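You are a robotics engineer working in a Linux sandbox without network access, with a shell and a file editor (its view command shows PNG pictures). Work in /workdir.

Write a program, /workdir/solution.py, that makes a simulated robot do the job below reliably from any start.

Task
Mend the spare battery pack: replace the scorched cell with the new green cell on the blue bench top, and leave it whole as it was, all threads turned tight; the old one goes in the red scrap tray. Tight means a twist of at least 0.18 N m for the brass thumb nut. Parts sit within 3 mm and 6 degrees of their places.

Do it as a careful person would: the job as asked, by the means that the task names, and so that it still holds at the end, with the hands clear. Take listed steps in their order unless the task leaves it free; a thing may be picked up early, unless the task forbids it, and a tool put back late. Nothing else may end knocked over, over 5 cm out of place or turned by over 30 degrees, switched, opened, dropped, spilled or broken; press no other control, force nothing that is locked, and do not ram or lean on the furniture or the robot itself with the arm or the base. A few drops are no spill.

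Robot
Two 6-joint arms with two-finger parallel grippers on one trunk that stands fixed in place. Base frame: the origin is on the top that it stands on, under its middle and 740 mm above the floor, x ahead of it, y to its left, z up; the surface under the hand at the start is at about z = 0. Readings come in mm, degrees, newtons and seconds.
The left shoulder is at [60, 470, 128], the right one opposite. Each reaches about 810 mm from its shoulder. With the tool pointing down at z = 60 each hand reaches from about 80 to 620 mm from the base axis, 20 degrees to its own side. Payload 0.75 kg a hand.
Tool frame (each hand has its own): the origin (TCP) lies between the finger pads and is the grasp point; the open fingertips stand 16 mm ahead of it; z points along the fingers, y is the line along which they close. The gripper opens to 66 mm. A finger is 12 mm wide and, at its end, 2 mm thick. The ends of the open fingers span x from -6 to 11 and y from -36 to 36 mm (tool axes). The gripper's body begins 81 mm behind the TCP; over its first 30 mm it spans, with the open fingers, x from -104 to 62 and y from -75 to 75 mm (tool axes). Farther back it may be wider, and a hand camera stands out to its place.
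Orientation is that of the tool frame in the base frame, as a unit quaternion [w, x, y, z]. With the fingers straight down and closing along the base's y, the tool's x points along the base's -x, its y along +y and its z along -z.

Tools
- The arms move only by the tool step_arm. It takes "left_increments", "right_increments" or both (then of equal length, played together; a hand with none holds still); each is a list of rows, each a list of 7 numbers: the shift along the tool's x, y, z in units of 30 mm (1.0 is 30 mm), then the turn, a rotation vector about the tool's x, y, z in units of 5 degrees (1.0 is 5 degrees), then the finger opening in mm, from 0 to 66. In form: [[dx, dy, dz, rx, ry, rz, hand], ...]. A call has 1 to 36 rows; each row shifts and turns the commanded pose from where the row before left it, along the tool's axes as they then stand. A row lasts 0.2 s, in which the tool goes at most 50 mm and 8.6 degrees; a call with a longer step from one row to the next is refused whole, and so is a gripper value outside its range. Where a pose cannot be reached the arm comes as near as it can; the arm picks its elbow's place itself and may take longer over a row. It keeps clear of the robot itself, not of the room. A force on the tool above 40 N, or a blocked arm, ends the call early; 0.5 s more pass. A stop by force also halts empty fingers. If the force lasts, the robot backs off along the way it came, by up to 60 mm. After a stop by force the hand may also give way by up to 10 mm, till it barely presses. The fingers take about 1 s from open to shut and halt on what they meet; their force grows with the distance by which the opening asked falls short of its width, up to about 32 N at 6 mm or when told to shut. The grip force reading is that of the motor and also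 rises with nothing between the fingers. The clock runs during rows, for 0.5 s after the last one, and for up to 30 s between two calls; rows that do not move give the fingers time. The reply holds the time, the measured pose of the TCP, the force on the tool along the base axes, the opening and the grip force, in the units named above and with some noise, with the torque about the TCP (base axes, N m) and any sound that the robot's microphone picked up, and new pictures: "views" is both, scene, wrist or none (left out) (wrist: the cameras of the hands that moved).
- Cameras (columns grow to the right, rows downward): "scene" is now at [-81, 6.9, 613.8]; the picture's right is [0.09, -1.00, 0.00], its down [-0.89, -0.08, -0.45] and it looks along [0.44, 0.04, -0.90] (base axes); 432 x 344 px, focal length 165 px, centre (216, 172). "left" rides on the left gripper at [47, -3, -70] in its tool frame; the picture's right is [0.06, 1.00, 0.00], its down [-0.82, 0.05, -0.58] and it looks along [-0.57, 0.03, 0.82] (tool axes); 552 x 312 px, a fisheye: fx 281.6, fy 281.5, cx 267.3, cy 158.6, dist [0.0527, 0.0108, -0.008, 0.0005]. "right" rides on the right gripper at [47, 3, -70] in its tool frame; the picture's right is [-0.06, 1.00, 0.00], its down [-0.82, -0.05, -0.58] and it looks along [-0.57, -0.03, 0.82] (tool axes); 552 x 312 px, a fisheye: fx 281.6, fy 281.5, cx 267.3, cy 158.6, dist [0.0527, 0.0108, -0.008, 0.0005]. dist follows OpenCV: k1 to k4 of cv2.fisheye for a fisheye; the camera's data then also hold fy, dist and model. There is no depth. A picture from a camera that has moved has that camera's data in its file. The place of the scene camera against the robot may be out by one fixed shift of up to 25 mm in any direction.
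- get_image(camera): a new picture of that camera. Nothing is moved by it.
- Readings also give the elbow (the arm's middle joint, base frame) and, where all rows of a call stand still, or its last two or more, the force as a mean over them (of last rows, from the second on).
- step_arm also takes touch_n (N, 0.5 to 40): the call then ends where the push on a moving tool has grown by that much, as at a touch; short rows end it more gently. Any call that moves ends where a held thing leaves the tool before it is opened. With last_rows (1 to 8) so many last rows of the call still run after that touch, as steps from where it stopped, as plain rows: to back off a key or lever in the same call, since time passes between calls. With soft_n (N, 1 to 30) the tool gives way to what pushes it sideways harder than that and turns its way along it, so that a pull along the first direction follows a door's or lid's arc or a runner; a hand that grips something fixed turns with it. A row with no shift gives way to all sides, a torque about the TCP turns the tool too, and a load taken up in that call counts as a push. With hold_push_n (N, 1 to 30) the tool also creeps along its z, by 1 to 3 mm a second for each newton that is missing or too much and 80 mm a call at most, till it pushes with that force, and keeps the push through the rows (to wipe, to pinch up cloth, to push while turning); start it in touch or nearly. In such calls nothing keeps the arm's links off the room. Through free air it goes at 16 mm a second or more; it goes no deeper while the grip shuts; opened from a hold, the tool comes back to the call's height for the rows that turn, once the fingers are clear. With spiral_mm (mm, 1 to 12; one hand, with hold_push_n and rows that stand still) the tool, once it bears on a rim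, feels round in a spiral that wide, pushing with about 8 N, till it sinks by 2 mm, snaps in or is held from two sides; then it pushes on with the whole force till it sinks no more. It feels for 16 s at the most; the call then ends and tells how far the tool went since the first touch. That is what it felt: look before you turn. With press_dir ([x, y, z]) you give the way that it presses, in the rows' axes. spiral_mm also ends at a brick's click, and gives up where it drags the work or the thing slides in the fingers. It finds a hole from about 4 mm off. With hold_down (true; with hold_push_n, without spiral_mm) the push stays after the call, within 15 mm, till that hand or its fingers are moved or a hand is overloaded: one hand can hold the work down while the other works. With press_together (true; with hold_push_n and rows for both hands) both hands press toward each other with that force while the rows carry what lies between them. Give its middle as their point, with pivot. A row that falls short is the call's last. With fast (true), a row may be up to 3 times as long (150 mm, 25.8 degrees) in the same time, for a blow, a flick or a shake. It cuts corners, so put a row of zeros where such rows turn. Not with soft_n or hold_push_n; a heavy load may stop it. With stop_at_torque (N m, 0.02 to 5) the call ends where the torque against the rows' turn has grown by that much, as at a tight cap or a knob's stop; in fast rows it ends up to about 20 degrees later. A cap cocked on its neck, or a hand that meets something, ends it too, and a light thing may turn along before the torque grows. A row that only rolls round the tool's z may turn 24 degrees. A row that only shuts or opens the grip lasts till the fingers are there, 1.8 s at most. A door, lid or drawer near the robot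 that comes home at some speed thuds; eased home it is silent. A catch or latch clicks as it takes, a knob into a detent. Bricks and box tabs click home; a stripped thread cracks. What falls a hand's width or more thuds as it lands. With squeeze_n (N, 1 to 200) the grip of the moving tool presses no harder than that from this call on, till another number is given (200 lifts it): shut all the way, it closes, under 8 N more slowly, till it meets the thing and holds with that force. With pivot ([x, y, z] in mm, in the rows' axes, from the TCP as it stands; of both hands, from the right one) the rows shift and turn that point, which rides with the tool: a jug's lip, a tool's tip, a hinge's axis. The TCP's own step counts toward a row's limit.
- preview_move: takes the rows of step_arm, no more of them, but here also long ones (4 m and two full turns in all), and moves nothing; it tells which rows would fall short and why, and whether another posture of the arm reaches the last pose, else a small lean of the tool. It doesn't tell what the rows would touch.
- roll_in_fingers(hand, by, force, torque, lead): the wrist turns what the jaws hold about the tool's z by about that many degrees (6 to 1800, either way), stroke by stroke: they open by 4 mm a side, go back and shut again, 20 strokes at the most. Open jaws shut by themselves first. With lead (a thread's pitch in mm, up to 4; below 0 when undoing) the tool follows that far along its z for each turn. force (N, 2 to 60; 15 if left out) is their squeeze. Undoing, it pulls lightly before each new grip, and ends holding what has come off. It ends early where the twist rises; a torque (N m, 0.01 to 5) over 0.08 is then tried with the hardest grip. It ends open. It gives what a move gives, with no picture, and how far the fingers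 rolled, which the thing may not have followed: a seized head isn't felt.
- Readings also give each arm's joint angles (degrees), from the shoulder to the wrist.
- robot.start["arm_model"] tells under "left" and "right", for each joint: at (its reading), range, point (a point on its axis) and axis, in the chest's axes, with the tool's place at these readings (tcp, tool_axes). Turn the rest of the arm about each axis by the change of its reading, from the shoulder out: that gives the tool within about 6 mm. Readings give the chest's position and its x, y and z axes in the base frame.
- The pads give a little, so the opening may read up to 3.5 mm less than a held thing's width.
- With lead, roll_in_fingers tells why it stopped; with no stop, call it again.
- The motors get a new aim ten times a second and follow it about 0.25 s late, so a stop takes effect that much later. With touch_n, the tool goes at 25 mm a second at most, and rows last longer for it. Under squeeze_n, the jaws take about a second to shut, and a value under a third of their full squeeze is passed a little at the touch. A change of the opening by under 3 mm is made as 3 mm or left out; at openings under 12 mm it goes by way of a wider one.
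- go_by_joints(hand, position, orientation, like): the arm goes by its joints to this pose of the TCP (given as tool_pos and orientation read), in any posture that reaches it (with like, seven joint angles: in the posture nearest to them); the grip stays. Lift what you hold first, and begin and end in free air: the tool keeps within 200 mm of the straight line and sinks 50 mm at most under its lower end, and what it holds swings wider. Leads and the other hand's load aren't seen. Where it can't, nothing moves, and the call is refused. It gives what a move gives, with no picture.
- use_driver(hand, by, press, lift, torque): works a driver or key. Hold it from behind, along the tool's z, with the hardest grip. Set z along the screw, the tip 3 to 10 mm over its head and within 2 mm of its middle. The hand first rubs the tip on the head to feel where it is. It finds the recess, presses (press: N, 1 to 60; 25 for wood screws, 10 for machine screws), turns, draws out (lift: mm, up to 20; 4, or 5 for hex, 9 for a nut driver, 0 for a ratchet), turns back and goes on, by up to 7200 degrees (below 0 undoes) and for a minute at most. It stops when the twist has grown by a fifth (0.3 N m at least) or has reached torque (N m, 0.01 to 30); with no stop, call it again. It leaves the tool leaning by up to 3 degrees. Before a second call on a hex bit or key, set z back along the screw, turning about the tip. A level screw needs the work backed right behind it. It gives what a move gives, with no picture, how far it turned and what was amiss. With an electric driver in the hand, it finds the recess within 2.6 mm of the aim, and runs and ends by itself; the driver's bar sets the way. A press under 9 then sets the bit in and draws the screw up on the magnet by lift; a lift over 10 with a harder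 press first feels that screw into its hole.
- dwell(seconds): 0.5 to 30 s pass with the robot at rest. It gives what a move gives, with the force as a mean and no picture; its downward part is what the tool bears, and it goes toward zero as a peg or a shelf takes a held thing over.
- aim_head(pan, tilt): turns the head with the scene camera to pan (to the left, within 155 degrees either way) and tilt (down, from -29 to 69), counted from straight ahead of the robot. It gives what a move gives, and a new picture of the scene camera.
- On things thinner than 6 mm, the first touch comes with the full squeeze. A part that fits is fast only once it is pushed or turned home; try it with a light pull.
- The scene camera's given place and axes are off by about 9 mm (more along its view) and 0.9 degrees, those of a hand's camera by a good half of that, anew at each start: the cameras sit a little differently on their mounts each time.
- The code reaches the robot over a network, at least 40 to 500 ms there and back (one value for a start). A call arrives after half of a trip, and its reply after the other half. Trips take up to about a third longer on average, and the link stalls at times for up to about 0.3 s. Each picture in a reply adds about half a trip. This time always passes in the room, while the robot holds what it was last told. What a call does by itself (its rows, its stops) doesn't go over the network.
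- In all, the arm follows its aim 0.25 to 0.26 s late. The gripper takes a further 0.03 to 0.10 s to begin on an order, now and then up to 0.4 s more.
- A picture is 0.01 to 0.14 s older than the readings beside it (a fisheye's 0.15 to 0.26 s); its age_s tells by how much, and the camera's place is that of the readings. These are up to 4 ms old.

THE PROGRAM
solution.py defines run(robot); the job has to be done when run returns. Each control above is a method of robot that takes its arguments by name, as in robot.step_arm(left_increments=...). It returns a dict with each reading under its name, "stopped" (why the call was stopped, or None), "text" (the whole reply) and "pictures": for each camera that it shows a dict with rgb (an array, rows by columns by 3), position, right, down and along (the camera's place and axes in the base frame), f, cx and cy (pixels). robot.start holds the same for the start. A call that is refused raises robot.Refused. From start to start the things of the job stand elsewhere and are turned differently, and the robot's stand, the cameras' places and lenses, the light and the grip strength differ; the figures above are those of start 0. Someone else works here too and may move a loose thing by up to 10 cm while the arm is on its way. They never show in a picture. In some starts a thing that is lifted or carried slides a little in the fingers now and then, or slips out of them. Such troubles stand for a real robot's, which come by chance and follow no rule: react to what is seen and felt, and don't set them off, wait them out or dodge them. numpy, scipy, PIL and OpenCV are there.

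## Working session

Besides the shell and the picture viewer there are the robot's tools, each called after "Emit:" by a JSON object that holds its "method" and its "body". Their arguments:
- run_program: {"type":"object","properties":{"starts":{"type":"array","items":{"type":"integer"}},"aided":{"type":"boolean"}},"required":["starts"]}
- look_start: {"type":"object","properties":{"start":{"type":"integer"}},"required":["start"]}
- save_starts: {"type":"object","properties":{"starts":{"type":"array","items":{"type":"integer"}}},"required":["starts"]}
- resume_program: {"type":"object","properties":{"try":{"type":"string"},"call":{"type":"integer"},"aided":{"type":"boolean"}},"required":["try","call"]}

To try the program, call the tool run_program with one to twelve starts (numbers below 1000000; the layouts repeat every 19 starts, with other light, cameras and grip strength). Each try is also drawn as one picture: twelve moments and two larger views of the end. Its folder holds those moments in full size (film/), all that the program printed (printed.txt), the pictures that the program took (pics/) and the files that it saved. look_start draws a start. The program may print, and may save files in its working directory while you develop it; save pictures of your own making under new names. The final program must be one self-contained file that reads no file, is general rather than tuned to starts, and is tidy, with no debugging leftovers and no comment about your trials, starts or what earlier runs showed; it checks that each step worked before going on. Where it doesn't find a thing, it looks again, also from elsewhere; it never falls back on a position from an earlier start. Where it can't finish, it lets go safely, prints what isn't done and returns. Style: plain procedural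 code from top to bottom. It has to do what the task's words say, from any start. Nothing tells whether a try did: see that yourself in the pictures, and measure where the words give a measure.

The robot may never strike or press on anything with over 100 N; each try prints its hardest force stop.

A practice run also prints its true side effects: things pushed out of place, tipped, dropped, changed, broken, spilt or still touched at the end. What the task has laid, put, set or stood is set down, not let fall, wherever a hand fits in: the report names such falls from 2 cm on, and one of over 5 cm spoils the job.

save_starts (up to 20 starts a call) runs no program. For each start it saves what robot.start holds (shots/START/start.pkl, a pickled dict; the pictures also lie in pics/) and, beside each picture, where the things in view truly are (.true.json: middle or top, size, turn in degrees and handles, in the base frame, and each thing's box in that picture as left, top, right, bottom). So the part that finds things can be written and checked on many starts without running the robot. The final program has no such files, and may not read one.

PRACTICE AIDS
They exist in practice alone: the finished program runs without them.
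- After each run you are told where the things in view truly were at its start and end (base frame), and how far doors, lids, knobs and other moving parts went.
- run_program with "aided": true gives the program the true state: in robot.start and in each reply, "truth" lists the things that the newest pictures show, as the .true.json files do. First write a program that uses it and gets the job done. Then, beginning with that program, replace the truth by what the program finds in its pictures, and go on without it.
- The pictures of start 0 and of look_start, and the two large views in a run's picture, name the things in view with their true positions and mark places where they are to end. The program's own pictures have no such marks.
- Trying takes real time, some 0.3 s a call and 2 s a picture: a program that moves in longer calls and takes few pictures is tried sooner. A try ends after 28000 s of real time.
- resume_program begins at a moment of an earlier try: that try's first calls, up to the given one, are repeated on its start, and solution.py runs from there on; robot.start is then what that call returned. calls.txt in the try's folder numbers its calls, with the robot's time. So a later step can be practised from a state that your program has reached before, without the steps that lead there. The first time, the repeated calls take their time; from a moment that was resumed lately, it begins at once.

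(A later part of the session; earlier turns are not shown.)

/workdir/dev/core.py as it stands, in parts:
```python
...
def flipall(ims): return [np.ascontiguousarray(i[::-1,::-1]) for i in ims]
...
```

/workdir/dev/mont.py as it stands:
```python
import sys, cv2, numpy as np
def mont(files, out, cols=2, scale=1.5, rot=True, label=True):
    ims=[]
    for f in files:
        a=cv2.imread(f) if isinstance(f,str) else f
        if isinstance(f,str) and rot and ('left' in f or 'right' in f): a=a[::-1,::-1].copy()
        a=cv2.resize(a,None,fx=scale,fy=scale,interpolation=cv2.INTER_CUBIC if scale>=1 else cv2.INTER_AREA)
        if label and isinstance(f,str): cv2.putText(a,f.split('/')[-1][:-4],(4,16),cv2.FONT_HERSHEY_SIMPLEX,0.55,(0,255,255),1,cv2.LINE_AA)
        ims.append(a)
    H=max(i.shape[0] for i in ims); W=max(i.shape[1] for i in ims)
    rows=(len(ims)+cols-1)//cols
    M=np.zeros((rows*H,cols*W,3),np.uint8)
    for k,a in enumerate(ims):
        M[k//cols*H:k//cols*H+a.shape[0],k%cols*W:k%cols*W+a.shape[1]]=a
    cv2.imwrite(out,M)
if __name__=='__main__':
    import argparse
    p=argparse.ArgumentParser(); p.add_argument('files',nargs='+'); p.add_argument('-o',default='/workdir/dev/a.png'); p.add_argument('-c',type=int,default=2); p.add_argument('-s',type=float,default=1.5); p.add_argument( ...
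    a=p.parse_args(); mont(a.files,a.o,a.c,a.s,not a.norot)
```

```bash
cd /workdir && cat src/i_handle.py src/j_nuts.py
```

```text
# ------------------------------------------------------------------ handling parts

SIDE_GRIP = tool_pose((-4, 0, 19), 0, 90)

# Shifts (along, across) and turns with which a part that does not go in is tried again.
FEELS = ((0, 0, 0), (0, 0, 0), (1.1, 0, 0), (-1.1, 0, 0), (0, 0, 0), (0, 1.1, 0), (0, -1.1, 0), (0, 0, 0.7),
         (0, 0, 0), (0, 0, -0.7), (1.4, 1.4, 0), (-1.4, -1.4, 0), (1.4, -1.4, 0), (-1.4, 1.4, 0), (2.3, 0, 0),
         (-2.3, 0, 0), (0, 2.3, 0), (0, -2.3, 0))


def dress_pack(job):
    """Give the pack the shape that it has with the parts now on it."""
    vacant = job.old.seat is not None and job.old.spot is None and job.new.spot is None
    shape = BASE + [disc(16, CUP_TOP, 83.4, x=x, weight=0.2) for x in SLOT_X if not vacant or x != job.old.seat[0, 3]]
    for name, part in job.parts.items():
        if part.spot is not None:
            shape = (BASE if name == "hood" else shape) + lifted(part.shape, SEAT[name], weight=0.25)
    for nut in job.nuts:
        if nut.spot is not None:
            shape = shape + lifted(NUT, nut.spot[2, 3], nut.spot[0, 3], weight=0.5)
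    job.pack.shape = shape
    job.left.tracking = job.right.tracking = False


def key_points(thing):
    return np.array([(x, 0, 8) for x in STUD_X] if thing.turns == 180 else [(0, 0, 8)], float)


def lies(thing):
    return abs(thing.pose[2, 2]) < 0.7


def top_of(thing):
    return max(placed(thing.pose, np.c_[plan, np.full(len(plan), z)])[:, 2].max()
               for b in thing.shape for plan in [outline(b, 8)[0]] for z in (b.bottom, b.top))


def intrusion(job, thing, points):
    """How deep, all told, some points reach into the trunk and into what else stands on the bench."""
    others = [(other.shape, other.pose) for other in (job.pack, job.tray, *job.parts.values(), *job.nuts)
              if other is not thing and other.spot is None and other.pose is not None]
    depth = 0.0
    for shape, place in [(TRUNK, np.eye(4)), *others]:
        local = placed(inv(place), points)
        for b in shape:
            beyond = np.maximum(abs(local[:, :2] - b.middle) - b.half + b.corner, 0)
            inside = np.minimum(b.corner - norm(beyond, axis=1), b.top - local[:, 2])
            depth += np.maximum(inside + 1, 0).sum()
    return depth


def top_grip(name, yaw, pitch):
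    """The tool's pose in a thing's axes when it holds it from above."""
    return tool_pose((0, 0, GRIPS[name].height), yaw, pitch) @ pose((-2.5, 0, 0))


def grips_on(thing):
    """The tool's poses, in a thing's axes, in which it can take it as it now rests."""
    if lies(thing):
        return [flat(0, 0, 0, lean) @ flat(-5, 0) @ SIDE_GRIP for lean in range(-30, 31, 15)]
    any_way = thing.name == "nut" or thing.turns == 360 and thing.spot is None
    return [top_grip(thing.name, yaw, pitch) for yaw in (range(0, 360, 15) if any_way else (0, 180))
            for pitch in {"hood": (10, 18), "nut": (0, 15)}.get(thing.name, (0, 10, 18))]


def best_grip(job, arm, thing, grips, places):
    """The grip that has room at the first of some places and that the arm reaches best at all of them."""
    fingers = [(x, side * (GRIPS[thing.name].opening / 2 + spread), z) for side in (-1, 1)
               for z, xs, spread in ((16, (-6, 11), 4), (-15, (-15, 17), 14), (-45, (-25, 22), 30)) for x in xs]

    def cost(grip):
        goal = places[0] @ grip
        strain = sum(strain_of(arm, raised(place @ grip, lift))
                     for place in places for lift in (0, SAFE_HEIGHT - place[2, 3]))
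        if strain >= 1000:
            return strain
        unknown = ~job.open_air[tuple(grid_cells(placed(goal, GRIPPER_BODY)).T)]
        cramped = 3 * intrusion(job, thing, placed(goal, np.vstack([fingers, GRIPPER_BODY]))) + unknown.sum()
        return strain + cramped + 0.05 * abs(joints_for(arm, goal)[5]) + 30 * norm(goal[:2, 2])

    return min(grips, key=cost)


def refresh(job, arm, thing, picture):
    """Update a thing's pose from a picture, by way of the pack if it sits there."""
    if thing.spot is None:
        return locate(arm, picture, thing)
    found = locate(arm, picture, job.pack)
    thing.pose = job.pack.pose @ thing.spot
    return found


def approach(job, arm, thing, choose_grip):
    """Bring the open hand round a thing, looking at it anew on the way."""
    for _ in range(6):
        if thing.spot is not None:
            thing.pose = job.pack.pose @ thing.spot
        grip = choose_grip()
        goal = thing.pose @ grip
        clearance = top_of(thing) - goal[2, 3] + 26
        move_over(arm, raised(goal, clearance + 45))
        if not refresh(job, arm, thing, look(arm)):
            seek(arm, thing if thing.spot is None else job.pack)
            continue
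        if norm(gap(goal, thing.pose @ grip)) > 20:
            continue
        for _ in range(3):
            goal = thing.pose @ grip
            settle(arm, raised(goal, clearance), 1.5)
            if not refresh(job, arm, thing, look(arm)):
                break
            miss = norm(gap(goal, thing.pose @ grip)[:3])
            if miss < 2.5 and glide(arm, thing.pose @ grip) < 3:
                settle(arm, thing.pose @ grip, 0.8)
                return
            if not 2.5 <= miss <= 10:
                break
        shift(arm, (0, 0, 40))
    raise Trouble(f"the hand does not get round the {thing.name}")


def close_on(arm, thing):
    opening = arm.opening
    set_opening(arm, 0.0, squeeze_n=200)
    if not holds(arm, thing.name):
        set_opening(arm, opening)
        return False
    arm.load, arm.hold = thing, inv(tool_now(arm)) @ thing.pose
    return True


def look_past_load(arm):
    """Take a picture, see from it how a held thing sits, and mask that out."""
    picture = look(arm)
    if arm.load is not None:
        locate_load(arm, picture)
        mask_load(arm, picture)
    return picture


def spun(hold, grip):
    """A hold on a round thing, with its turn about its own axis counted so that the hand has this grip."""
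    return hold @ flat(0, 0, 0, -heading(grip @ hold))


def release(arm):
    """Let go of the load where it is and rise clear of it."""
    thing, arm.load = arm.load, None
    thing.pose = tool_now(arm) @ arm.hold
    set_opening(arm, GRIPS[thing.name].opening)
    shift(arm, (0, 0, top_of(thing) - tool_now(arm)[2, 3] + 70))


def pick(job, arm, thing):
    """Take a thing up and lift it clear; where the fingers meet something else, grip a little higher."""
    def choose_grip():
        places = [thing.pose, job.pack.pose @ thing.seat][:2 if thing.turns == 180 else 1]
        return pose(lift * thing.pose[2, :3]) @ best_grip(job, arm, thing, grips_on(thing), places)

    set_opening(arm, max(GRIPS[thing.name].opening, 56))
    for lift in (0, 2, 4):
        approach(job, arm, thing, choose_grip)
        if close_on(arm, thing):
            break
        shift(arm, (0, 0, 45))
    else:
        raise Trouble(f"the {thing.name} cannot be gripped")
    look_past_load(arm)
    on_pack, thing.spot = thing.spot is not None, None
    if on_pack:
        dress_pack(job)
    shift(arm, (0, 0, STUD_TOP + 22 - thing.pose[2, 3] if on_pack else 30), 12.0)
    look_past_load(arm)


def set_down(arm, place):
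    """Lower the load onto a place and let go; False, with the load still held, if something is in the way."""
    move_over(arm, raised(place @ inv(arm.hold), 30))
    look_past_load(arm)
    if glide(arm, raised(place @ inv(arm.hold), -1.0), 8.0) > 7:
        shift(arm, (0, 0, 30))
        return False
    release(arm)
    return True


def park(job, arm):
    """Set the load down on a free piece of the bench."""
    thing = arm.load
    for _ in range(3):
        place = free_spot(job, arm)
        if set_down(arm, place):
            if not locate(arm, look(arm), thing):
                seek(arm, thing)
            return
        job.free &= norm(GRID - place[:2, 3], axis=2) > 60
    raise Trouble(f"the {thing.name} cannot be set down")


def sight_pack(job, arm, height):
    """With the load in hand, find the pack afresh from over the load's seat."""
    thing = arm.load
    for attempt in range(4):
        goal = raised(job.pack.pose @ thing.seat @ inv(arm.hold), height)
        views = [goal @ pose((-22, 0, 0))]
        if thing.turns == 180:
            views = [pose(goal[:3, 3], rotation((0, 0, 65 * side)) @ goal[:3, :3])
                     @ pose((15, 80 * side * (thing.name == "hood"), 0)) for side in (1, -1)]
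            views.sort(key=lambda view: strain_of(arm, view)
                       - norm(placed(view, [(-104, 0, 0), (0, 0, 0)])[:, :2], axis=1).min().clip(0, 150))
        before = job.pack.pose
        move_over(arm, raised(views[attempt % len(views)], 10 * attempt))
        if locate(arm, look_past_load(arm), job.pack) and norm(gap(before, job.pack.pose)[:2]) < 15:
            return
    raise Trouble(f"the pack does not show beside the {thing.name}")


def lagging(arm, place):
    """How far the held thing, by a fresh picture, stays above a pose at its higher end."""
    look_past_load(arm)
    points = key_points(arm.load)
    log_note('lag', (placed(tool_now(arm) @ arm.hold, points) - placed(place, points)).ravel())  #DEV
    return (placed(tool_now(arm) @ arm.hold, points) - placed(place, points))[:, 2].max()


def lower_in(arm, place):
    """One try at lowering the load all the way onto a pose; False where it is held up."""
    def tool_at(height):
        return raised(place @ inv(arm.hold), height)

    entry, points = GRIPS[arm.load.name].entry, placed(arm.hold, key_points(arm.load))
    if (tool_now(arm) @ arm.hold)[2, 3] > place[2, 3] + entry + 30:
        settle(arm, tool_at(STUD_TOP + 6 - place[2, 3]), 1.2, points)
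        if glide(arm, tool_at(entry + 8), 22.0) > 3:
            return False
        look_past_load(arm)
    settle(arm, tool_at(entry + 3), 0.55, points)
    for height in (entry - 5, 0) if entry > 5 else (0,):
        glide(arm, tool_at(height - 1))
        if lagging(arm, raised(place, height)) > 2.2:
            return False
    return True


def sits_right(job, arm, thing):
    """Does a picture show the part on its seat? The pack is dressed to match."""
    thing.spot, last_seen = thing.seat, thing.pose
    dress_pack(job)
    for roll in (None, 40, -50):
        if roll:
            move_over(arm, viewpoint(arm, last_seen[:3, 3], roll, (-30, 0), 230))
        picture = look(arm)
        if refresh(job, arm, thing, picture):
            seat = thing.pose
            if locate(arm, picture, thing, 0):
                offsets = placed(thing.pose, key_points(thing)) - placed(seat, key_points(thing))
                log_note('sits', thing.name, offsets.ravel())  #DEV
                if norm(offsets, axis=1).max() < 3:
                    return True
    thing.spot, thing.pose = None, last_seen
    dress_pack(job)
    return False


def insert(job, arm):
    """Put the held part onto its seat in the pack, feeling for the way in, and let go."""
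    thing, seat = arm.load, arm.load.seat
    entry, over = GRIPS[thing.name].entry, STUD_TOP + 16 - seat[2, 3]
    if thing.turns != 180:
        grips = [inv(spun(arm.hold, top_grip(thing.name, yaw, 0)))
                 for yaw in range(0, 360, 15 if thing.name == "nut" else 180)]
        arm.hold = inv(best_grip(job, arm, thing, grips, [job.pack.pose @ seat]))
    for number, (along, across, yaw) in enumerate(FEELS):
        if number % 4 == 0:
            sight_pack(job, arm, over + 10)
            travel(arm, raised(job.pack.pose @ seat @ inv(arm.hold), over))
            look_past_load(arm)
        if lower_in(arm, job.pack.pose @ seat @ flat(along, across, 0, yaw)):
            break
        log_note('blocked', number)  #DEV
        low = (tool_now(arm) @ arm.hold)[2, 3] - seat[2, 3]
        shift(arm, (0, 0, over - low if number % 4 == 3 or low > entry + 8 else entry + 8 - low), 10.0)
        look_past_load(arm)
    else:
        raise Trouble(f"the {thing.name} does not go onto its seat")
    release(arm)
    if not sits_right(job, arm, thing):
        arm.lost = thing
        raise Trouble(f"the {thing.name} does not sit right")

# ------------------------------------------------------------------ the thumb nuts

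def nut_arm(job, nut):
    point = (job.pack.pose @ nut.seat)[:3, 3]
    left, right = radius_of(job.left, point), radius_of(job.right, point)
    return job.left if left < 480 or left < right else job.right


def rolled_grip(arm, nut, roll):
    """The grip on a nut's axis at which the last joint is turned by about roll, anticlockwise from above."""
    yaw = bearing(arm, nut.pose[:3, 3]) + roll - arm.spin * arm.errors[5] - heading(nut.pose)
    return tool_pose((0, 0, GRIPS["nut"].height), yaw)


def roll_range(arm, nut):
    """The widest span of the last joint over which the gripper's body keeps clear of the trunk."""
    rolls = np.arange(-155, 156, 5.0)
    trunk = np.array([inv(nut.pose @ rolled_grip(arm, nut, roll))[:2, 3] for roll in rolls])
    clear = norm(trunk - np.clip(trunk, (-90, -55), (50, 55)), axis=1) > 40
    ends = np.flatnonzero(np.diff(np.r_[False, clear, False])).reshape(-1, 2)
    if not len(ends):
        raise Trouble("a nut is too near the robot's trunk")
    first, last = ends[np.diff(ends).argmax()]
    return rolls[first], rolls[last - 1]


def nut_height(job, arm, nut):
    """Rise off a nut and measure how high it sits on its stud, where the lines of sight from two sides cross."""
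    low, high = roll_range(arm, nut)
    shift(arm, (0, 0, 32))
    feet, slopes = [], []
    for roll in np.clip((low + high) / 2 + np.array([-85, 85]), low, high):
        travel(arm, raised(nut.pose @ rolled_grip(arm, nut, roll), 32) @ pose((10, 0, 0)))
        picture = look(arm)
        if not (refresh(job, arm, nut, picture) and locate(arm, picture, nut, 15)):
            nut.spot, arm.lost = None, nut
            dress_pack(job)
            raise Trouble("a nut does not show on its stud")
        top, eye = placed(inv(job.pack.pose), [placed(nut.pose, (0, 0, 16)), camera_of(arm, picture)[:3, 3]])
        slopes.append((eye - top)[:2] / (eye - top)[2])
        feet.append(top[:2] - slopes[-1] * (top[2] - 16))
    apart = slopes[0] - slopes[1]
    height = (feet[1] - feet[0]) @ apart / (apart @ apart)
    log_note('nut height', round(height, 1), norm(apart))  #DEV
    nut.spot = raised(nut.seat, np.clip(height, SEAT["nut"], NUT_REST) - NUT_REST)
    dress_pack(job)
    return height


def turn_nut(job, arm, nut, turns):
    """Turn a nut stroke by stroke, down the stud if turns > 0; True once the twist rises on the way down."""
    set_opening(arm, 56.0)
    approach(job, arm, nut, lambda: rolled_grip(arm, nut, roll_range(arm, nut)[int(turns > 0)]))
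    stroke = np.sign(turns) * np.ptp(roll_range(arm, nut))
    for _ in range(int(np.ceil(360 * turns / stroke))):
        set_opening(arm, 0.0, squeeze_n=25)
        if not holds(arm, "nut"):
            set_opening(arm, 42.0)
            return False
        play(arm, roll_rows(arm, stroke), **({"stop_at_torque": 0.1} if turns > 0 else {}))
        if arm.stopped:
            set_opening(arm, 38.0)
            return turns > 0
        sink = nut.spot[2, 3] - np.clip(nut.spot[2, 3] - stroke / 360, SEAT["nut"], NUT_REST)
        nut.spot, arm.opening = raised(nut.spot, -sink), 38.0
        play(arm, still(arm) + [[0, 0, sink / 30, 0, 0, 0, arm.opening]] + roll_rows(arm, -stroke))
        arm.aim = arm.joints if arm.stopped else reach_for(
            arm, raised(forward(arm, arm.aim + arm.errors[:6]), -sink))
    return False


def unscrew(job, arm, nut):
    for _ in range(4):
        turn_nut(job, arm, nut, nut.spot[2, 3] - NUT_REST - 0.7)
        dress_pack(job)
        if nut_height(job, arm, nut) > NUT_REST - 1.3:
            return
    raise Trouble("a nut does not come undone")


def tighten(job, arm, nut):
    """Twist a seated nut in small steps, with the hardest grip, until the readings show it tight."""
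    set_opening(arm, 56.0)
    approach(job, arm, nut, lambda: rolled_grip(arm, nut, np.dot(roll_range(arm, nut), (0.3, 0.7))))
    start, tight = tool_now(arm), False
    for _ in range(3):
        set_opening(arm, 0.0, squeeze_n=200)
        twists = []
        while holds(arm, "nut") and len(twists) < 20 and not tight:
            arm.aim = arm.aim + (0, 0, 0, 0, 0, 3 * arm.spin)
            play(arm, roll_rows(arm, 3) + still(arm, 3))
            twists.append(-arm.twist)
            log_note('twist', round(arm.twist, 2), arm.joints[5], arm.width)  #DEV
            tight = sum(twists[-2:]) / 2 > 0.27 or sum(twists[-5:]) / 5 > 0.22
        set_opening(arm, 38.0)
        if tight:
            break
        travel(arm, start)
    shift(arm, (0, 0, 45))
    return tight


def screw_down(job, arm, nut):
    for _ in range(4):
        stuck = turn_nut(job, arm, nut, nut.spot[2, 3] - SEAT["nut"] + 2.0)
        dress_pack(job)
        if nut_height(job, arm, nut) < SEAT["nut"] + 2 and stuck and tighten(job, arm, nut):
            return
    raise Trouble("a nut does not turn tight")
```

```bash
cd /workdir && cat src/k_cells.py src/k_lost.py src/l_run.py dev/devlog.py dev/core.py
```

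```text
# ------------------------------------------------------------------ the cells
# A cell's z points along it, to the end that is up in the pack.

HANDOVER = pose((200, 30, 200), (-45, 0, 0)) @ flat(0, 0, -CELL_LENGTH / 2, 90)


def read_slots(job):
    """Find the scorched cell's slot and, from its neighbours, whether the red end belongs up there."""
    arm, pack = use(job, job.left), job.pack
    ring = np.array([placed(flat(0, 0, 83.6, yaw), (10.5, 0, 0)) for yaw in range(0, 360, 12)])
    votes = {colour: np.zeros(4) for colour in ("red", "dark", "seen")}
    for roll, offset in ((0, (-20, 0)), (60, (-20, 0)), (-60, (-40, 0)), (110, (0, 0)), (-110, (0, 0))):
        view = viewpoint(arm, placed(pack.pose, (0, 0, 80)), roll, offset, 235)
        if strain_of(arm, view) > 15:
            continue
        move_over(arm, view)
        picture = look(arm)
        if not locate(arm, picture, pack):
            continue
        for k, x in enumerate(SLOT_X):
            pixels = project(picture, placed(inv(camera_of(arm, picture)) @ pack.pose, ring + (x, 0, 0)))
            red = colour_votes(picture, "red", pixels) > 0.5
            dull = sample(picture.rgb, pixels).max(2) < 0.55 * np.median(picture.rgb[picture.colours["blue"], 1])
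            clear = sample(picture.clear, pixels) > 0.99
            votes["red"][k] += (red & ~dull).sum()
            votes["dark"][k] += (dull & clear).sum()
            votes["seen"][k] += clear.sum()
        log_note('slots', votes)  #DEV
        if votes["seen"].min() >= 20:
            dark, red = votes["dark"] / votes["seen"], votes["red"] / votes["seen"]
            slot = int(dark.argmax())
            same = np.array([(k - slot) % 2 == 0 for k in range(4) if k != slot])
            says_up = (np.delete(red, slot) > 0.4) == same
            if dark[slot] > 0.6 and np.delete(dark, slot).max() < 0.4 and len(set(says_up)) == 1:
                return slot, bool(says_up[0])
    raise Trouble("the scorched cell cannot be told from the others")


def hand_over(job, giver, taker):
    """Pass the cell between the hands over the middle of the bench."""
    cell = giver.load
    grips = {"left": flat(0, 0, 0, 90 - heading(job.cell_grip)) @ job.cell_grip, "right": SIDE_GRIP}
    grip = grips[taker.name]
    giver.hold = spun(giver.hold, grips[giver.name])
    set_opening(taker, 58.0)
    move_over(taker, HANDOVER @ grip @ pose((0, 0, -130)))
    move_over(giver, HANDOVER @ inv(giver.hold))
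    for standoff in (70, 95, 55, 110, 80):
        look_past_load(giver)
        seen = Record(**{**vars(cell), "pose": tool_now(giver) @ giver.hold, "turns": 0,
                         "doubt": np.array([8, 8, 5, 2, 2, 2])})
        travel(taker, seen.pose @ grip @ pose((0, 0, -standoff)))
        if not locate(taker, look(taker), seen, 40):
            continue
        goal = seen.pose @ grip
        settle(taker, goal @ pose((0, 0, -36)), 1.5)
        if not locate(taker, look(taker), seen, 0) or norm(gap(goal, seen.pose @ grip)[:3]) > 6:
            continue
        cell.pose = seen.pose
        if glide(taker, cell.pose @ grip) < 3 and close_on(taker, cell):
            giver.load = None
            set_opening(giver, 58.0)
            shift(giver, -110 * tool_now(giver)[:3, 2], 25.0)
            look_past_load(taker)
            go_home(giver)
            return
        shift(taker, -45 * tool_now(taker)[:3, 2])
    raise Trouble(f"the {taker.name} hand does not get hold of the {cell.name}")


def fetch_cell(job, cell, arm):
    """Get a cell into one hand: the left takes it standing, the right lying, and they pass it on if need be."""
    first = use(job, job.right if lies(cell) else job.left)
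    pick(job, first, cell)
    if first is not arm:
        hand_over(job, first, arm)


def tray_place(arm, tray):
    """The held cell's pose on the tray's floor that the arm reaches best, leaning the hand if it must."""
    def cost(option):
        goal = place_for(*option) @ inv(arm.hold)
        strain = strain_of(arm, goal) + strain_of(arm, raised(goal, SAFE_HEIGHT))
        return strain + 0.5 * abs(option[1]) + (0.05 * abs(joints_for(arm, goal)[5]) if strain < 1000 else 0)

    def place_for(yaw, lean):
        return tray.pose @ flat(0, 0, TRAY_FLOOR + 16 + 0.2 * abs(lean), yaw) @ LYING @ flat(0, 0, 0, lean)

    return place_for(*min(((yaw, lean) for yaw in range(0, 360, 30) for lean in (0, -14, 14, -28, 28)), key=cost))


def in_tray(job):
    middle = placed(inv(job.tray.pose) @ job.old.pose, (0, 0, CELL_LENGTH / 2))
    log_note('in tray', middle)  #DEV
    return (abs(middle) < (*TRAY[0].half, 42)).all()


def lay_in_tray(job, arm):
    cell, tray = arm.load, job.tray
    for _ in range(5):
        before, place = tray.pose, tray_place(arm, tray)
        move_over(arm, raised(place @ inv(arm.hold), 80))
        if not locate(arm, look_past_load(arm), tray):
            seek(arm, tray)
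        elif norm(gap(before, tray.pose)[:2]) < 15 and set_down(arm, flat(*gap(before, tray.pose)[:2]) @ place):
            break
    else:
        raise Trouble("the old cell cannot be laid in the scrap tray")
    shift(arm, (0, 0, 30))
    picture = look(arm)
    if locate(arm, picture, tray, 40) and locate(arm, picture, cell, 40) and not in_tray(job):
        raise Trouble("the old cell is not in the scrap tray")


def find_scorched_cell(job):
    slot, red_up = read_slots(job)
    old = job.old
    old.spot = old.seat = job.new.seat = flat(SLOT_X[slot], 0, SEAT["cell"])
    old.pose = job.pack.pose @ old.spot
    job.cell_grip = best_grip(job, job.left, old, grips_on(old), [old.pose])
    if not red_up:
        job.new.shape = [Record(**{**vars(b), "bottom": CELL_LENGTH - b.top, "top": CELL_LENGTH - b.bottom})
                         for b in NEW_CELL]
    seek(use(job, job.right), job.tray, flat(250, -200))


def scrap_old_cell(job):
    if not in_tray(job):
        fetch_cell(job, job.old, job.right)
        lay_in_tray(job, job.right)


def fit_new_cell(job):
    if job.new.pose is None:
        seek(use(job, job.right), job.new, flat(200, -150, CRADLE_HEIGHT) @ LYING)
    if job.new.spot is None:
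        fetch_cell(job, job.new, job.left)
        insert(job, job.left)

# ------------------------------------------------------------------ when something falls

LEVELS = (0, 14, 28, 48, 70, 88, 116)


def rests_of(thing):
    """The poses in which a thing comes to rest on a level surface."""
    return [raised(LYING, 16), np.eye(4)] if "cell" in thing.name else [np.eye(4)]


def fit_across(arm, pictures, thing, place):
    """Fit a pose to several pictures in turn; gives how many agree, their merit and the pose."""
    state, doubt, merits = np.zeros(6), np.diag([8.0, 8, 7, 7, 7, 7]) ** 2, []
    for picture in pictures:
        relative = inv(camera_of(arm, picture)) @ place
        fit = fit_edges(picture, lambda eye: visible_edges(thing.shape, eye), lambda step: nudged(relative, step),
                        state, doubt + np.diag([1, 1, 1, 0.3, 0.3, 0.3]), reaches=WIDE_REACHES)
        if rated(picture, thing.shape, fit, nudged(relative, fit.state)).good:
            state, doubt = fit.state, fit.covariance
            merits.append(fit.merit)
    return len(merits), sum(merits), nudged(place, state)


def look_below(job, arm, thing):
    """Look from three sides for a thing under the place where it was lost, on the bench or on the pack."""
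    below, pictures, found = flat(*thing.pose[:2, 3], 0, heading(thing.pose)), [], []
    for roll in (0, 85, -85):
        view = viewpoint(arm, placed(below, (0, 0, 40)), roll, (-30, 0), 280)
        if strain_of(arm, view) < 15:
            move_over(arm, view)
            pictures.append(look(arm))
    near_pack = norm(gap(below, job.pack.pose)[:2]) < 250
    for first, picture in enumerate(pictures):
        for rest in rests_of(thing):
            for level in LEVELS if near_pack else LEVELS[:1]:
                for place in search(picture, camera_of(arm, picture), thing, raised(below @ rest, level), 160, 1):
                    found.append(fit_across(arm, pictures[first:] + pictures[:first], thing, place))
    middle = [(0, 0, max(b.top for b in thing.shape) - 6)]
    found = [(merit, place) for count, merit, place in found
             if count >= 2 and intrusion(job, thing, placed(place, middle)) < 4]
    log_note('below', [(round(merit), place[:3, 3].round(), round(place[2, 2], 2)) for merit, place in found])  #DEV
    if found:
        thing.pose = max(found, key=lambda entry: entry[0])[1]
    return bool(found)


def find_lost(job, arm):
    """Find where a thing has come to rest that fell from a hand: on the bench, on the pack or on its seat."""
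    thing = arm.lost
    set_opening(use(job, arm), 66.0)
    if not look_below(job, arm, thing):
        seek(arm, thing, flat(*thing.pose[:2, 3], 0, heading(thing.pose)) @ rests_of(thing)[0])
    arm.lost = None
    points = key_points(thing)
    if norm(placed(thing.pose, points) - placed(job.pack.pose @ thing.seat, points), axis=1).max() < 8:
        sits_right(job, arm, thing)


def take_stock(job):
    """Set down what is held and find what has fallen."""
    for arm in (job.left, job.right):
        if arm.load is not None:
            park(job, use(job, arm))
            seek(arm, job.pack)
        if arm.lost is not None:
            find_lost(job, arm)

# ------------------------------------------------------------------ the job

def new_job(robot):
    job = Record(left=new_arm(robot, "left"), right=new_arm(robot, "right"), pack=new_thing("pack", BASE, 180),
                 old=new_thing("old cell", OLD_CELL, 360), new=new_thing("new cell", NEW_CELL, 360),
                 tray=new_thing("scrap tray", TRAY, 180), free=np.zeros(GRID.shape[:2], bool),
                 nuts=[new_thing("nut", NUT, 0, flat(x, 0, NUT_REST)) for x in STUD_X],
                 parts={name: new_thing(name, shape, 180, flat(0, 0, SEAT[name]))
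                        for name, shape in (("spacer", SPACER), ("board", BOARD), ("hood", HOOD))})
    job.pack.doubt = np.array([8, 8, 0.3, 0.15, 0.15, 4])
    for nut in job.nuts:
        nut.spot = raised(nut.seat, SEAT["nut"] - NUT_REST)
    dress_pack(job)
    return job


def look_round(job):
    go_home(job.right)
    survey(job, job.left)
    go_home(job.left)
    survey(job, job.right)
    for thing in [*job.parts.values(), *job.nuts]:
        thing.pose = job.pack.pose @ thing.spot


def take_off_nut(job, nut):
    arm = use(job, nut_arm(job, nut))
    if nut.spot is not None:
        unscrew(job, arm, nut)
    pick(job, arm, nut)
    park(job, arm)


def take_off(job, part):
    pick(job, use(job, job.left), part)
    park(job, job.left)


def put_back(job, part):
    if part.spot is None:
        pick(job, use(job, job.left), part)
        insert(job, job.left)


def put_back_nut(job, nut):
    if nut.spot is None:
        arm = use(job, min((job.left, job.right), key=lambda arm: radius_of(arm, nut.pose[:3, 3])))
        pick(job, arm, nut)
        insert(job, arm)
    screw_down(job, use(job, nut_arm(job, nut)), nut)


def steps_of(job):
    parts = job.parts
    return [("look round", look_round, ()),
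            *(("take off a nut", take_off_nut, (nut,)) for nut in job.nuts),
            *((f"take off the {name}", take_off, (parts[name],)) for name in ("hood", "board", "spacer")),
            ("find the scorched cell and the tray", find_scorched_cell, ()),
            ("scrap the old cell", scrap_old_cell, ()),
            ("fit the new cell", fit_new_cell, ()),
            *((f"put back the {name}", put_back, (parts[name],)) for name in ("spacer", "board", "hood")),
            *(("screw on a nut", put_back_nut, (nut,)) for nut in job.nuts)]


def persist(job, step, things):
    """Do a step; after a slip or a hitch, take stock and begin it again."""
    for tries_left in (3, 2, 1, 0):
        try:
            take_stock(job)
            return step(job, *things)
        except Trouble as trouble:
            if not tries_left:
                raise
            print(f"Trying again: {trouble}.")
            log_note('! AGAIN', trouble)  #DEV


def let_go(job):
    """Set down whatever is held and draw the hands back."""
    for arm in (job.left, job.right):
        try:
            if arm.load is not None:
                park(job, use(job, arm))
            set_opening(arm, 66.0)
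            go_home(arm)
        except (Trouble, arm.robot.Refused) as trouble:
            print(f"The {arm.name} hand is not clear: {trouble}.")


def run(robot):
    job = new_job(robot)
    job = dev_start(robot, job)  #DEV
    steps = steps_of(job)
    for number, (_, step, things) in enumerate(steps):
        if dev_skip(job, number, _): continue  #DEV
        try:
            persist(job, step, things)
        except (Trouble, robot.Refused) as trouble:
            print(f"Stopped: {trouble}. Not done: {', '.join(name for name, _, _ in steps[number:])}.")
            log_note('STOPPED', trouble.args[0], traceback.format_exc()[-900:]); look(job.left); look(job.right)  #DEV
            break
    else:
        print("The pack is mended.")
    let_go(job)
# ---- development only
import pickle, time, traceback, os
np.set_printoptions(suppress=True, precision=2, linewidth=220)
DEV = Record(calls=0, t=0.0, truth=None, pics=[], force=0, trace=[], resume=None)
OUT = open('log.txt', 'w', buffering=1)
def log_note(*a): print(f'  [{DEV.calls}]', *a, file=OUT)
def log_call(arm, reply):
    DEV.calls += 1; DEV.t = reply['time_s']; DEV.F = reply[arm.name + '_ft_force']
    DEV.trace.append(dict(call=DEV.calls, t=DEV.t, name=arm.name, aim=arm.aim.copy(), joints=arm.joints.copy(), tool=tool_now(arm), F=DEV.F, T=reply[arm.name + '_torque'], width=arm.width, grip=reply[arm.name + '_grasp_force'], stopped=arm.stopped, by=[f.name for f in traceback.extract_stack()][-7:-2]))
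    if arm.stopped: log_note('STOP', arm.name, arm.stopped[:110], DEV.F)
    for l in reply['text'].split('\n'):
        if any(k in l for k in ('sound', 'heard', 'short', 'click', 'thud', 'crack')): log_note('TEXT', l[:200])
    if reply.get('pictures'):
        DEV.truth = reply.get('truth')
        DEV.pics.append(dict(call=DEV.calls, name=arm.name, joints=arm.joints, width=arm.width, errors=arm.errors.copy(), hold=arm.hold, load=arm.load and arm.load.name, truth=DEV.truth, mount=arm.mount))
def fits_text(fits): return ' '.join('%.2f/%.2f/%d%s' % (f.share, f.colour, f.support, 't' if getattr(f, 'tracked', 0) else '') for f in sorted(fits, key=lambda f: -f.merit)[:3])
def log_fits(arm, picture, thing, fits, fit):
    DEV.pics[-1].setdefault('fits', []).append((thing.name, thing.shape, None if fit is None else fit.relative, None if thing.pose is None else inv(camera_of(arm, picture)) @ thing.pose))
    if fit is None: log_note(arm.name[0], 'NO', thing.name, fits_text(fits)); return
    P = fit.pose; d = '' if thing.pose is None else gap(thing.pose, P)
    log_note(arm.name[0], thing.name, P[:3, 3].round(1), round(heading(P), 1), 'd', d, fits_text(fits), *(['e', fit.state[:6]] if thing.name == 'pack' else []))
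def log_hold(arm, picture, fits, fit):
    DEV.pics[-1].setdefault('fits', []).append(('hold', arm.load.shape, None if fit is None else fit.relative, inv(mount_of(arm)) @ arm.hold))
    log_note(arm.name[0], 'hold', arm.load.name, 'w', arm.width, 'NO' if fit is None else gap(arm.hold, mount_of(arm) @ fit.relative), fits_text(fits))
def log_settle(arm, goal, points, attempt):
    log_note(arm.name[0], 'settle', attempt, gap(goal, tool_now(arm)), 'F', DEV.F)
def dev_start(robot, job):
    now = robot.start['time_s']
    if now < 1: return job
    import glob
    best = None
    for f in sorted(glob.glob('/workdir/runs/*/job*.pkl')):
        got = pickle.load(open(f, 'rb'))
        if len(got) < 3: continue
        miss = norm(got[0].left.joints - job.left.joints) + norm(got[0].right.joints - job.right.joints) + abs(got[2] - now) + 10 * norm(got[0].left.mount[:3, 3] - job.left.mount[:3, 3]) * 0
        if best is None or miss < best[0]: best = miss, f, got
    print('resuming', best[:2])
    job, DEV.calls, DEV.t = best[2]; DEV.resume = int(best[1].split('job')[-1][:-4])
    job.left.robot = job.right.robot = robot
    return job


def dev_skip(job, number, name):
    if DEV.resume and number < DEV.resume: return True
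    robot = job.left.robot; job.left.robot = job.right.robot = None
    pickle.dump((job, DEV.calls, DEV.t), open(f'job{number}.pkl', 'wb')); job.left.robot = job.right.robot = robot
    print(f'== {number} {name} call {DEV.calls} t {DEV.t} cpu {time.process_time():.0f}', file=OUT); print(f'{number}:{DEV.calls}', end=' ')
    return number >= UNTIL
real_run = run
def run(robot):
    try: real_run(robot)
    except Exception: print(traceback.format_exc()[-700:]); log_note(traceback.format_exc())
    pickle.dump(DEV.pics, open('pics.pkl', 'wb')); pickle.dump(DEV.trace, open('trace.pkl', 'wb')); print('end call', DEV.calls, 't', DEV.t)
import pickle,glob,sys,time
for f in ['_head']+sorted(p.split('/')[-1][:-3] for p in glob.glob('/workdir/src/[a-y]_*.py')): exec(compile(open(f'/workdir/src/{f}.py').read(),f,'exec'))
np.set_printoptions(suppress=True, precision=2, linewidth=200)
sys.path.insert(0,'/workdir/dev')
from mont import mont
def ovl(pic,pts,rel,s=2,img=None,col=(0,255,0)):
    if img is None: img=cv2.resize(np.ascontiguousarray(pic.lens['rgb'][...,::-1]),None,fx=s,fy=s,interpolation=cv2.INTER_CUBIC)
    X=placed(rel,pts)
    for u in (project(pic,X[X[:,2]>1])+.5)*s-.5: cv2.circle(img,tuple(int(v) for v in np.round(np.clip(u,-1e3,1e4)*16)),10,col,-1,cv2.LINE_AA,4)
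    return img
def flipall(ims): return [np.ascontiguousarray(i[::-1,::-1]) for i in ims]
def dataset(run,h,start=None):
    L=pickle.load(open(f'/workdir/runs/{run}/log.pkl','rb')); st=L[0] if start is None else pickle.load(open(f'/workdir/shots/{start}/start.pkl','rb'))
    arm=new_arm(Record(start=st),h); P=[]
    for i,r in enumerate(L[1:]):
        if h in r.get('pictures',{}):
            take_readings(arm,r.get('state',r)); p=new_picture(arm,r['pictures'][h]); p.i=i+1; p.truth=r.get('truth'); P.append(p)
    return arm,P
DEBUG=False
import json,os,builtins
for _n in ('log_note','log_call','log_fits','log_hold','log_settle'): globals()[_n]=lambda *a,**k: None
def run_job(run,step):
    return pickle.load(open(f'/workdir/runs/{run}/job{step}.pkl','rb'))[0]
def run_pics(run):
    out={}
    for p in pickle.load(open(f'/workdir/runs/{run}/pics.pkl','rb')): out[p['call']]=p
    return out
def run_picture(run,call,arm=None,P=None):
    P=P or run_pics(run); p=P[call]
    if arm is None:
        job=run_job(run,sorted(int(f.split('job')[-1][:-4]) for f in glob.glob(f'/workdir/runs/{run}/job*.pkl'))[0]); arm=getattr(job,p['name'])
    fs=sorted((x for x in glob.glob(f'/workdir/runs/{run}/pics/*.json') if 'true' not in x and not x.split('/')[-1].startswith('000')),key=lambda x:int(x.split('/')[-1].split('_')[0]))
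    f=fs[len(fs)-len(P)+sorted(P).index(call)][:-5]
    lens=json.load(open(f+'.json')); lens['rgb']=cv2.imread(f+'.png')[...,::-1]
    arm.joints,arm.width,arm.errors,arm.hold=p['joints'],p['width'],p['errors'].copy(),p['hold']
    pic=new_picture(arm,lens); pic.info=p; pic.file=f
    return arm,pic
def show_fits(run,calls,cols=2,s=1.5,plain=False):
    P=run_pics(run); ims=[]
    for c in calls:
        c=min(P,key=lambda k:abs(k-c-0.1)); arm,pic=run_picture(run,c,P=P); img=ovl(pic,np.zeros((0,3)),np.eye(4),s)
        for name,shape,rel,prior in ([] if plain else pic.info.get('fits',[])):
            r=rel if rel is not None else prior
            if r is None: continue
            pts=visible_edges(shape,inv(r)[:3,3],3)[0]; img=ovl(pic,pts,r,s,img,(0,255,0) if rel is not None else (0,0,255))
        img=flipall([img])[0]; cv2.putText(img,f'{run} {c}',(4,16),cv2.FONT_HERSHEY_SIMPLEX,0.5,(0,255,255),1); ims.append(img)
    mont(ims,'/workdir/dev/a.png',cols,1)
```

```bash
cd /workdir && ls dev/ && ls runs | tail -15 && cat dev/t40.py && ls runs/022_start33 | head -30 && ls runs/022_start33/pics | wc -l
```

```text
005_start0.pkl
005_start0b.pkl
005_start16.pkl
005_start16b.pkl
005_start4.pkl
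005_start4b.pkl
a.png
all.png
an.py
b.png
build.py
cal.pkl
core.py
core0.py
crop.py
devlog.py
dims.py
e1.py
e2.py
ed.py
edge.py
fr.pkl
kin.py
lay.py
lib0.py
lib1.py
lib2.py
lib3.py
lint.py
mont.py
plot.py
sf.py
t1.py
t10.py
t11.py
t12.py
t13.py
t14.py
t15.py
t2.py
t20.py
t21.py
t22.py
t23.py
t24.py
t25.py
t26.py
t27.py
t28.py
t3.py
t30.py
t31.py
t32.py
t33.py
t34.py
t35.py
t36.py
t4.py
t40.py
t41.py
t42.py
t43.py
t44.py
t45.py
t46.py
t47.py
t48.py
t49.py
t5.py
t6.py
t7.py
t8.py
t9.py
tr.py
truth.py
vis.py
021_start3
021_start4
021_start9
022_start19
022_start20
022_start23
022_start25
022_start28
022_start31
022_start32
022_start33
022_start34
022_start35
022_start36
022_start37
import sys; exec(open('/workdir/dev/core.py').read())
run=sys.argv[1]; P=run_pics(run); ims=[]
COL=dict(blue=(255,128,0),yellow=(0,255,255),green=(0,255,0),red=(0,0,255),brown=(0,80,160),grey=(200,200,200),dark=(70,0,70))
for c in map(int,sys.argv[2:]):
    c=min(P,key=lambda k:abs(k-c-0.1)); arm,pic=run_picture(run,c,P=P)
    im=np.zeros(pic.rgb.shape,np.uint8)
    for k,v in COL.items(): im[pic.colours[k]]=v
    im[pic.colours['grey']&pic.colours['dark']]=(130,100,130)
    ims+=flipall([pic.lens['rgb'][...,::-1],im])
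mont(ims,'/workdir/dev/a.png',2,1)
calls.txt
film
film.png
job0.pkl
log.txt
pics
pics.pkl
printed.txt
solution.py
trace.pkl
232
```

```bash
cd /workdir && ls runs/022_start33/pics | head -40; grep -v settle runs/022_start33/log.txt | head -60; cat > dev/t50.py <<'E'
exec(open('/workdir/dev/core.py').read())
for f in sorted(glob.glob('/workdir/runs/022_start33/pics/*right.png'))[:5]:
    im=cv2.imread(f)[...,::-1].astype(float); print(f, np.percentile(im.reshape(-1,3),[10,50,90,99],axis=0).T.ravel())
fs=sorted(glob.glob('/workdir/runs/022_start33/pics/*right.png'))[:4]
ims=[]
for f in fs:
    im=cv2.imread(f).astype(np.float32); g=196/(np.percentile(im[...,1],90)+6); ims+=[im.astype(np.uint8), np.clip((im+6)*g-6,0,255).astype(np.uint8), np.clip(im*190/np.percentile(im[...,1],90),0,255).astype(np.uint8)]
mont(flipall(ims),'/workdir/dev/a.png',3,1)
E
python3 dev/t50.py
```

```text
000_left.json
000_left.png
000_right.json
000_right.png
000_scene.json
000_scene.png
003_left.json
003_left.png
006_left.json
006_left.png
008_left.json
008_left.png
012_left.json
012_left.png
015_left.json
015_left.png
018_left.json
018_left.png
021_left.json
021_left.png
024_left.json
024_left.png
027_left.json
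027_left.png
031_right.json
031_right.png
034_right.json
034_right.png
036_right.json
036_right.png
040_right.json
040_right.png
043_right.json
043_right.png
046_right.json
046_right.png
049_right.json
049_right.png
052_right.json
052_right.png
== 0 look round call 0 t 0.0 cpu 1
  [7] l pack [268.4 175.6  -0. ] -25.0 d  0.96/0.82/290 0.95/0.83/283 0.45/0.71/59 e [-0.36 -0.11 -0.    2.01  0.61  0.63]
  [9] l pack [264.4 177.    0. ] -26.4 d [-4.07  1.44  0.   -0.    0.   -1.42] 0.91/0.94/458t 0.91/0.94/460 0.90/0.94/456 e [-0.68 -0.14  0.14  2.05  0.49 -1.2 ]
  [11] l pack [264.  177.6   0. ] -25.6 d [-0.41  0.56  0.01 -0.04 -0.01  0.78] 0.87/0.96/350t 0.87/0.96/356 0.87/0.96/351 e [-0.77 -0.37  0.33  2.36  0.65 -0.67]
  [13] l pack [262.9 179.1   0. ] -25.1 d [-1.08  1.51  0.    0.01  0.03  0.47] 0.93/0.96/432t 0.93/0.96/433 0.92/0.96/432 e [-0.68 -0.47  0.51  2.29  0.93 -0.17]
  [15] l pack [262.8 179.1  -0. ] -25.1 d [-0.12 -0.   -0.01 -0.01  0.01 -0.01] 0.94/0.85/423t 0.94/0.85/422 0.94/0.85/422 e [-0.75 -0.53  0.44  2.4   0.94 -0.1 ]
  [17] l pack [262.8 178.9  -0. ] -25.1 d [ 0.06 -0.19 -0.01 -0.01 -0.    0.04] 0.87/0.96/399t 0.88/0.96/403 0.88/0.96/401 e [-0.65 -0.42  0.42  2.4   0.96 -0.07]
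  [19] l pack [262.8 178.9  -0. ] -25.1 d [-0.03 -0.02  0.01  0.01  0.01 -0.05] 0.89/0.93/269t 0.90/0.93/271 0.89/0.93/269 e [-0.63 -0.39  0.38  2.4   0.95 -0.02]
  [28] r NO pack 0.56/0.08/146 0.55/0.08/146 0.51/0.10/121
  [30] r NO pack 0.51/0.09/83 0.51/0.09/84 0.51/0.09/83
  [32] r NO pack 0.61/0.15/187 0.61/0.15/187 0.61/0.14/187
  [34] r NO pack 0.62/0.08/209 0.62/0.08/209 0.62/0.08/209
  [36] r NO pack 0.57/-0.16/114 0.57/-0.16/114 0.57/-0.16/113
  [38] r NO pack 0.56/-0.06/170 0.56/-0.06/169 0.56/-0.06/169
  [40] r NO pack 0.57/0.07/169 0.57/0.07/168 0.41/0.00/88
  [40] r NO pack 0.57/0.07/169 0.57/0.07/168 0.41/0.00/88
  [42] r NO pack 0.58/0.23/181 0.58/0.23/181 0.58/0.23/181
  [42] r NO pack 0.58/0.23/181 0.58/0.23/181 0.58/0.23/181
  [44] r NO pack 0.41/0.32/7 0.41/0.32/7 0.41/0.31/7
  [44] r NO pack 0.41/0.32/7 0.41/0.32/7 0.41/0.31/7
  [46] r NO pack 0.64/-0.15/234 0.65/-0.15/235 0.65/-0.15/235
  [46] r NO pack 0.64/-0.15/234 0.65/-0.15/235 0.65/-0.15/235
  [48] r pack [261.9 178.2  -0. ] -26.3 d [-0.87 -0.71 -0.    0.    0.   -1.12] 0.60/0.47/35 0.61/0.47/36 0.61/0.47/36 e [-0.05 -0.02 -0.09 -1.19 -0.86  0.49]
  [50] r NO pack 0.58/0.04/143 0.58/0.04/143 0.58/0.04/143
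  [52] r NO pack 0.65/0.18/234t 0.65/0.19/235 0.65/0.19/235
  [52] r NO pack 0.65/0.18/234t 0.65/0.19/235 0.65/0.19/235
  [54] r NO pack 0.00/0.00/0t 0.00/0.00/0 0.00/0.00/0
  [54] r NO pack 0.00/0.00/0t 0.00/0.00/0 0.00/0.00/0
  [56] r NO pack 0.54/0.20/31 0.54/0.20/31 0.54/0.20/31
  [56] r NO pack 0.54/0.20/31 0.54/0.20/31 0.54/0.20/31
  [58] r NO pack 0.56/-0.19/57t 0.54/-0.18/54 0.54/-0.18/54
  [58] r NO pack 0.56/-0.19/57t 0.54/-0.18/54 0.54/-0.18/54
  [58] ! AGAIN the pack cannot be found
  [67] l pack [261.4 179.4  -0. ] -25.2 d [-0.57  1.22 -0.04  0.05  0.13  1.06] 0.91/0.94/469 0.91/0.94/466 0.77/0.91/317t e [-0.6  -0.45  0.41  2.36  0.88 -0.03]
  [69] l pack [261.5 178.9  -0. ] -25.1 d [ 0.18 -0.46 -0.   -0.02 -0.05  0.06] 0.88/0.95/352t 0.89/0.95/354 0.88/0.95/351 e [-0.61 -0.45  0.43  2.46  0.89 -0.07]
  [71] l pack [261.7 179.   -0.1] -25.1 d [ 0.13  0.03 -0.01  0.   -0.    0.05] 0.93/0.95/497t 0.93/0.95/497 0.93/0.95/497 e [-0.61 -0.42  0.4   2.42  0.98 -0.08]
  [73] l pack [261.7 178.9  -0.1] -25.1 d [ 0.06 -0.1  -0.01  0.    0.   -0.05] 0.94/0.86/418t 0.93/0.86/417 0.93/0.86/417 e [-0.72 -0.47  0.46  2.43  1.03 -0.04]
  [75] l pack [261.9 178.8  -0.1] -25.1 d [ 0.13 -0.01  0.   -0.01 -0.01  0.07] 0.92/0.96/448t 0.92/0.96/450 0.92/0.96/448 e [-0.58 -0.41  0.41  2.42  1.03  0.03]
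  [77] l pack [261.9 178.8  -0.1] -25.1 d [ 0.04 -0.03  0.01  0.    0.01 -0.07] 0.92/0.93/277t 0.93/0.92/281 0.93/0.93/280 e [-0.56 -0.35  0.37  2.43  1.04  0.08]
  [86] r NO pack 0.60/-0.00/179 0.60/-0.00/179 0.60/-0.01/179
  [88] r NO pack 0.56/0.16/105t 0.56/0.15/110 0.56/0.15/110
  [90] r NO pack 0.61/0.10/175t 0.61/0.10/177 0.61/0.10/177
  [92] r NO pack 0.62/0.02/205 0.62/0.02/205 0.62/0.02/205
  [94] r NO pack 0.56/-0.20/108 0.56/-0.20/108 0.55/-0.19/107
  [96] r NO pack 0.55/-0.10/162 0.55/-0.10/162 0.55/-0.10/162
  [98] r NO pack 0.60/0.05/194 0.60/0.05/194 0.60/0.05/194
  [98] r NO pack 0.60/0.05/194 0.60/0.05/194 0.60/0.05/193
  [100] r NO pack 0.60/0.19/192 0.60/0.19/192 0.60/0.19/192
  [100] r NO pack 0.60/0.19/192 0.60/0.19/192 0.60/0.19/192
  [102] r NO pack 0.16/0.21/3 0.16/0.21/3 0.16/0.20/3
  [102] r NO pack 0.16/0.21/3 0.16/0.21/3 0.16/0.20/3
  [104] r pack [264.6 177.1  -0.1] -23.9 d [ 2.72 -1.75 -0.    0.    0.01  1.25] 0.69/-0.01/268t 0.69/-0.02/272 0.69/-0.02/272 e [ 0.47 -0.2  -0.09 -2.11 -1.24  0.23]
  [106] r NO pack 0.55/0.07/124t 0.55/0.07/127 0.55/0.07/127
  [108] r NO pack 0.62/0.31/32t 0.66/0.32/36 0.66/0.32/36
  [108] r NO pack 0.62/0.31/32t 0.66/0.32/36 0.66/0.32/36
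  [110] r NO pack 0.62/0.20/218t 0.62/0.20/218 0.62/0.19/219
  [110] r NO pack 0.62/0.20/218t 0.62/0.20/219 0.62/0.19/219
  [112] r NO pack 0.00/0.00/0t 0.00/0.00/0 0.00/0.00/0
  [112] r NO pack 0.00/0.00/0t 0.00/0.00/0 0.00/0.00/0
  [114] r NO pack 0.27/-0.06/15t 0.25/-0.01/17 0.27/-0.06/17
/workdir/runs/022_start33/pics/000_right.png [ 1. 10. 30. 39.  1. 13. 29. 37.  0. 14. 27. 34.]
/workdir/runs/022_start33/pics/031_right.png [ 1. 10. 30. 38.  1. 14. 29. 36.  0. 16. 27. 34.]
/workdir/runs/022_start33/pics/034_right.png [ 1. 15. 24. 45.  1. 15. 28. 43.  1. 17. 33. 40.]
/workdir/runs/022_start33/pics/036_right.png [ 1. 10. 19. 27.  0.  8. 23. 27.  0.  4. 28. 31.]
/workdir/runs/022_start33/pics/040_right.png [ 1. 10. 34. 40.  1. 13. 33. 39.  1. 13. 30. 35.]
```

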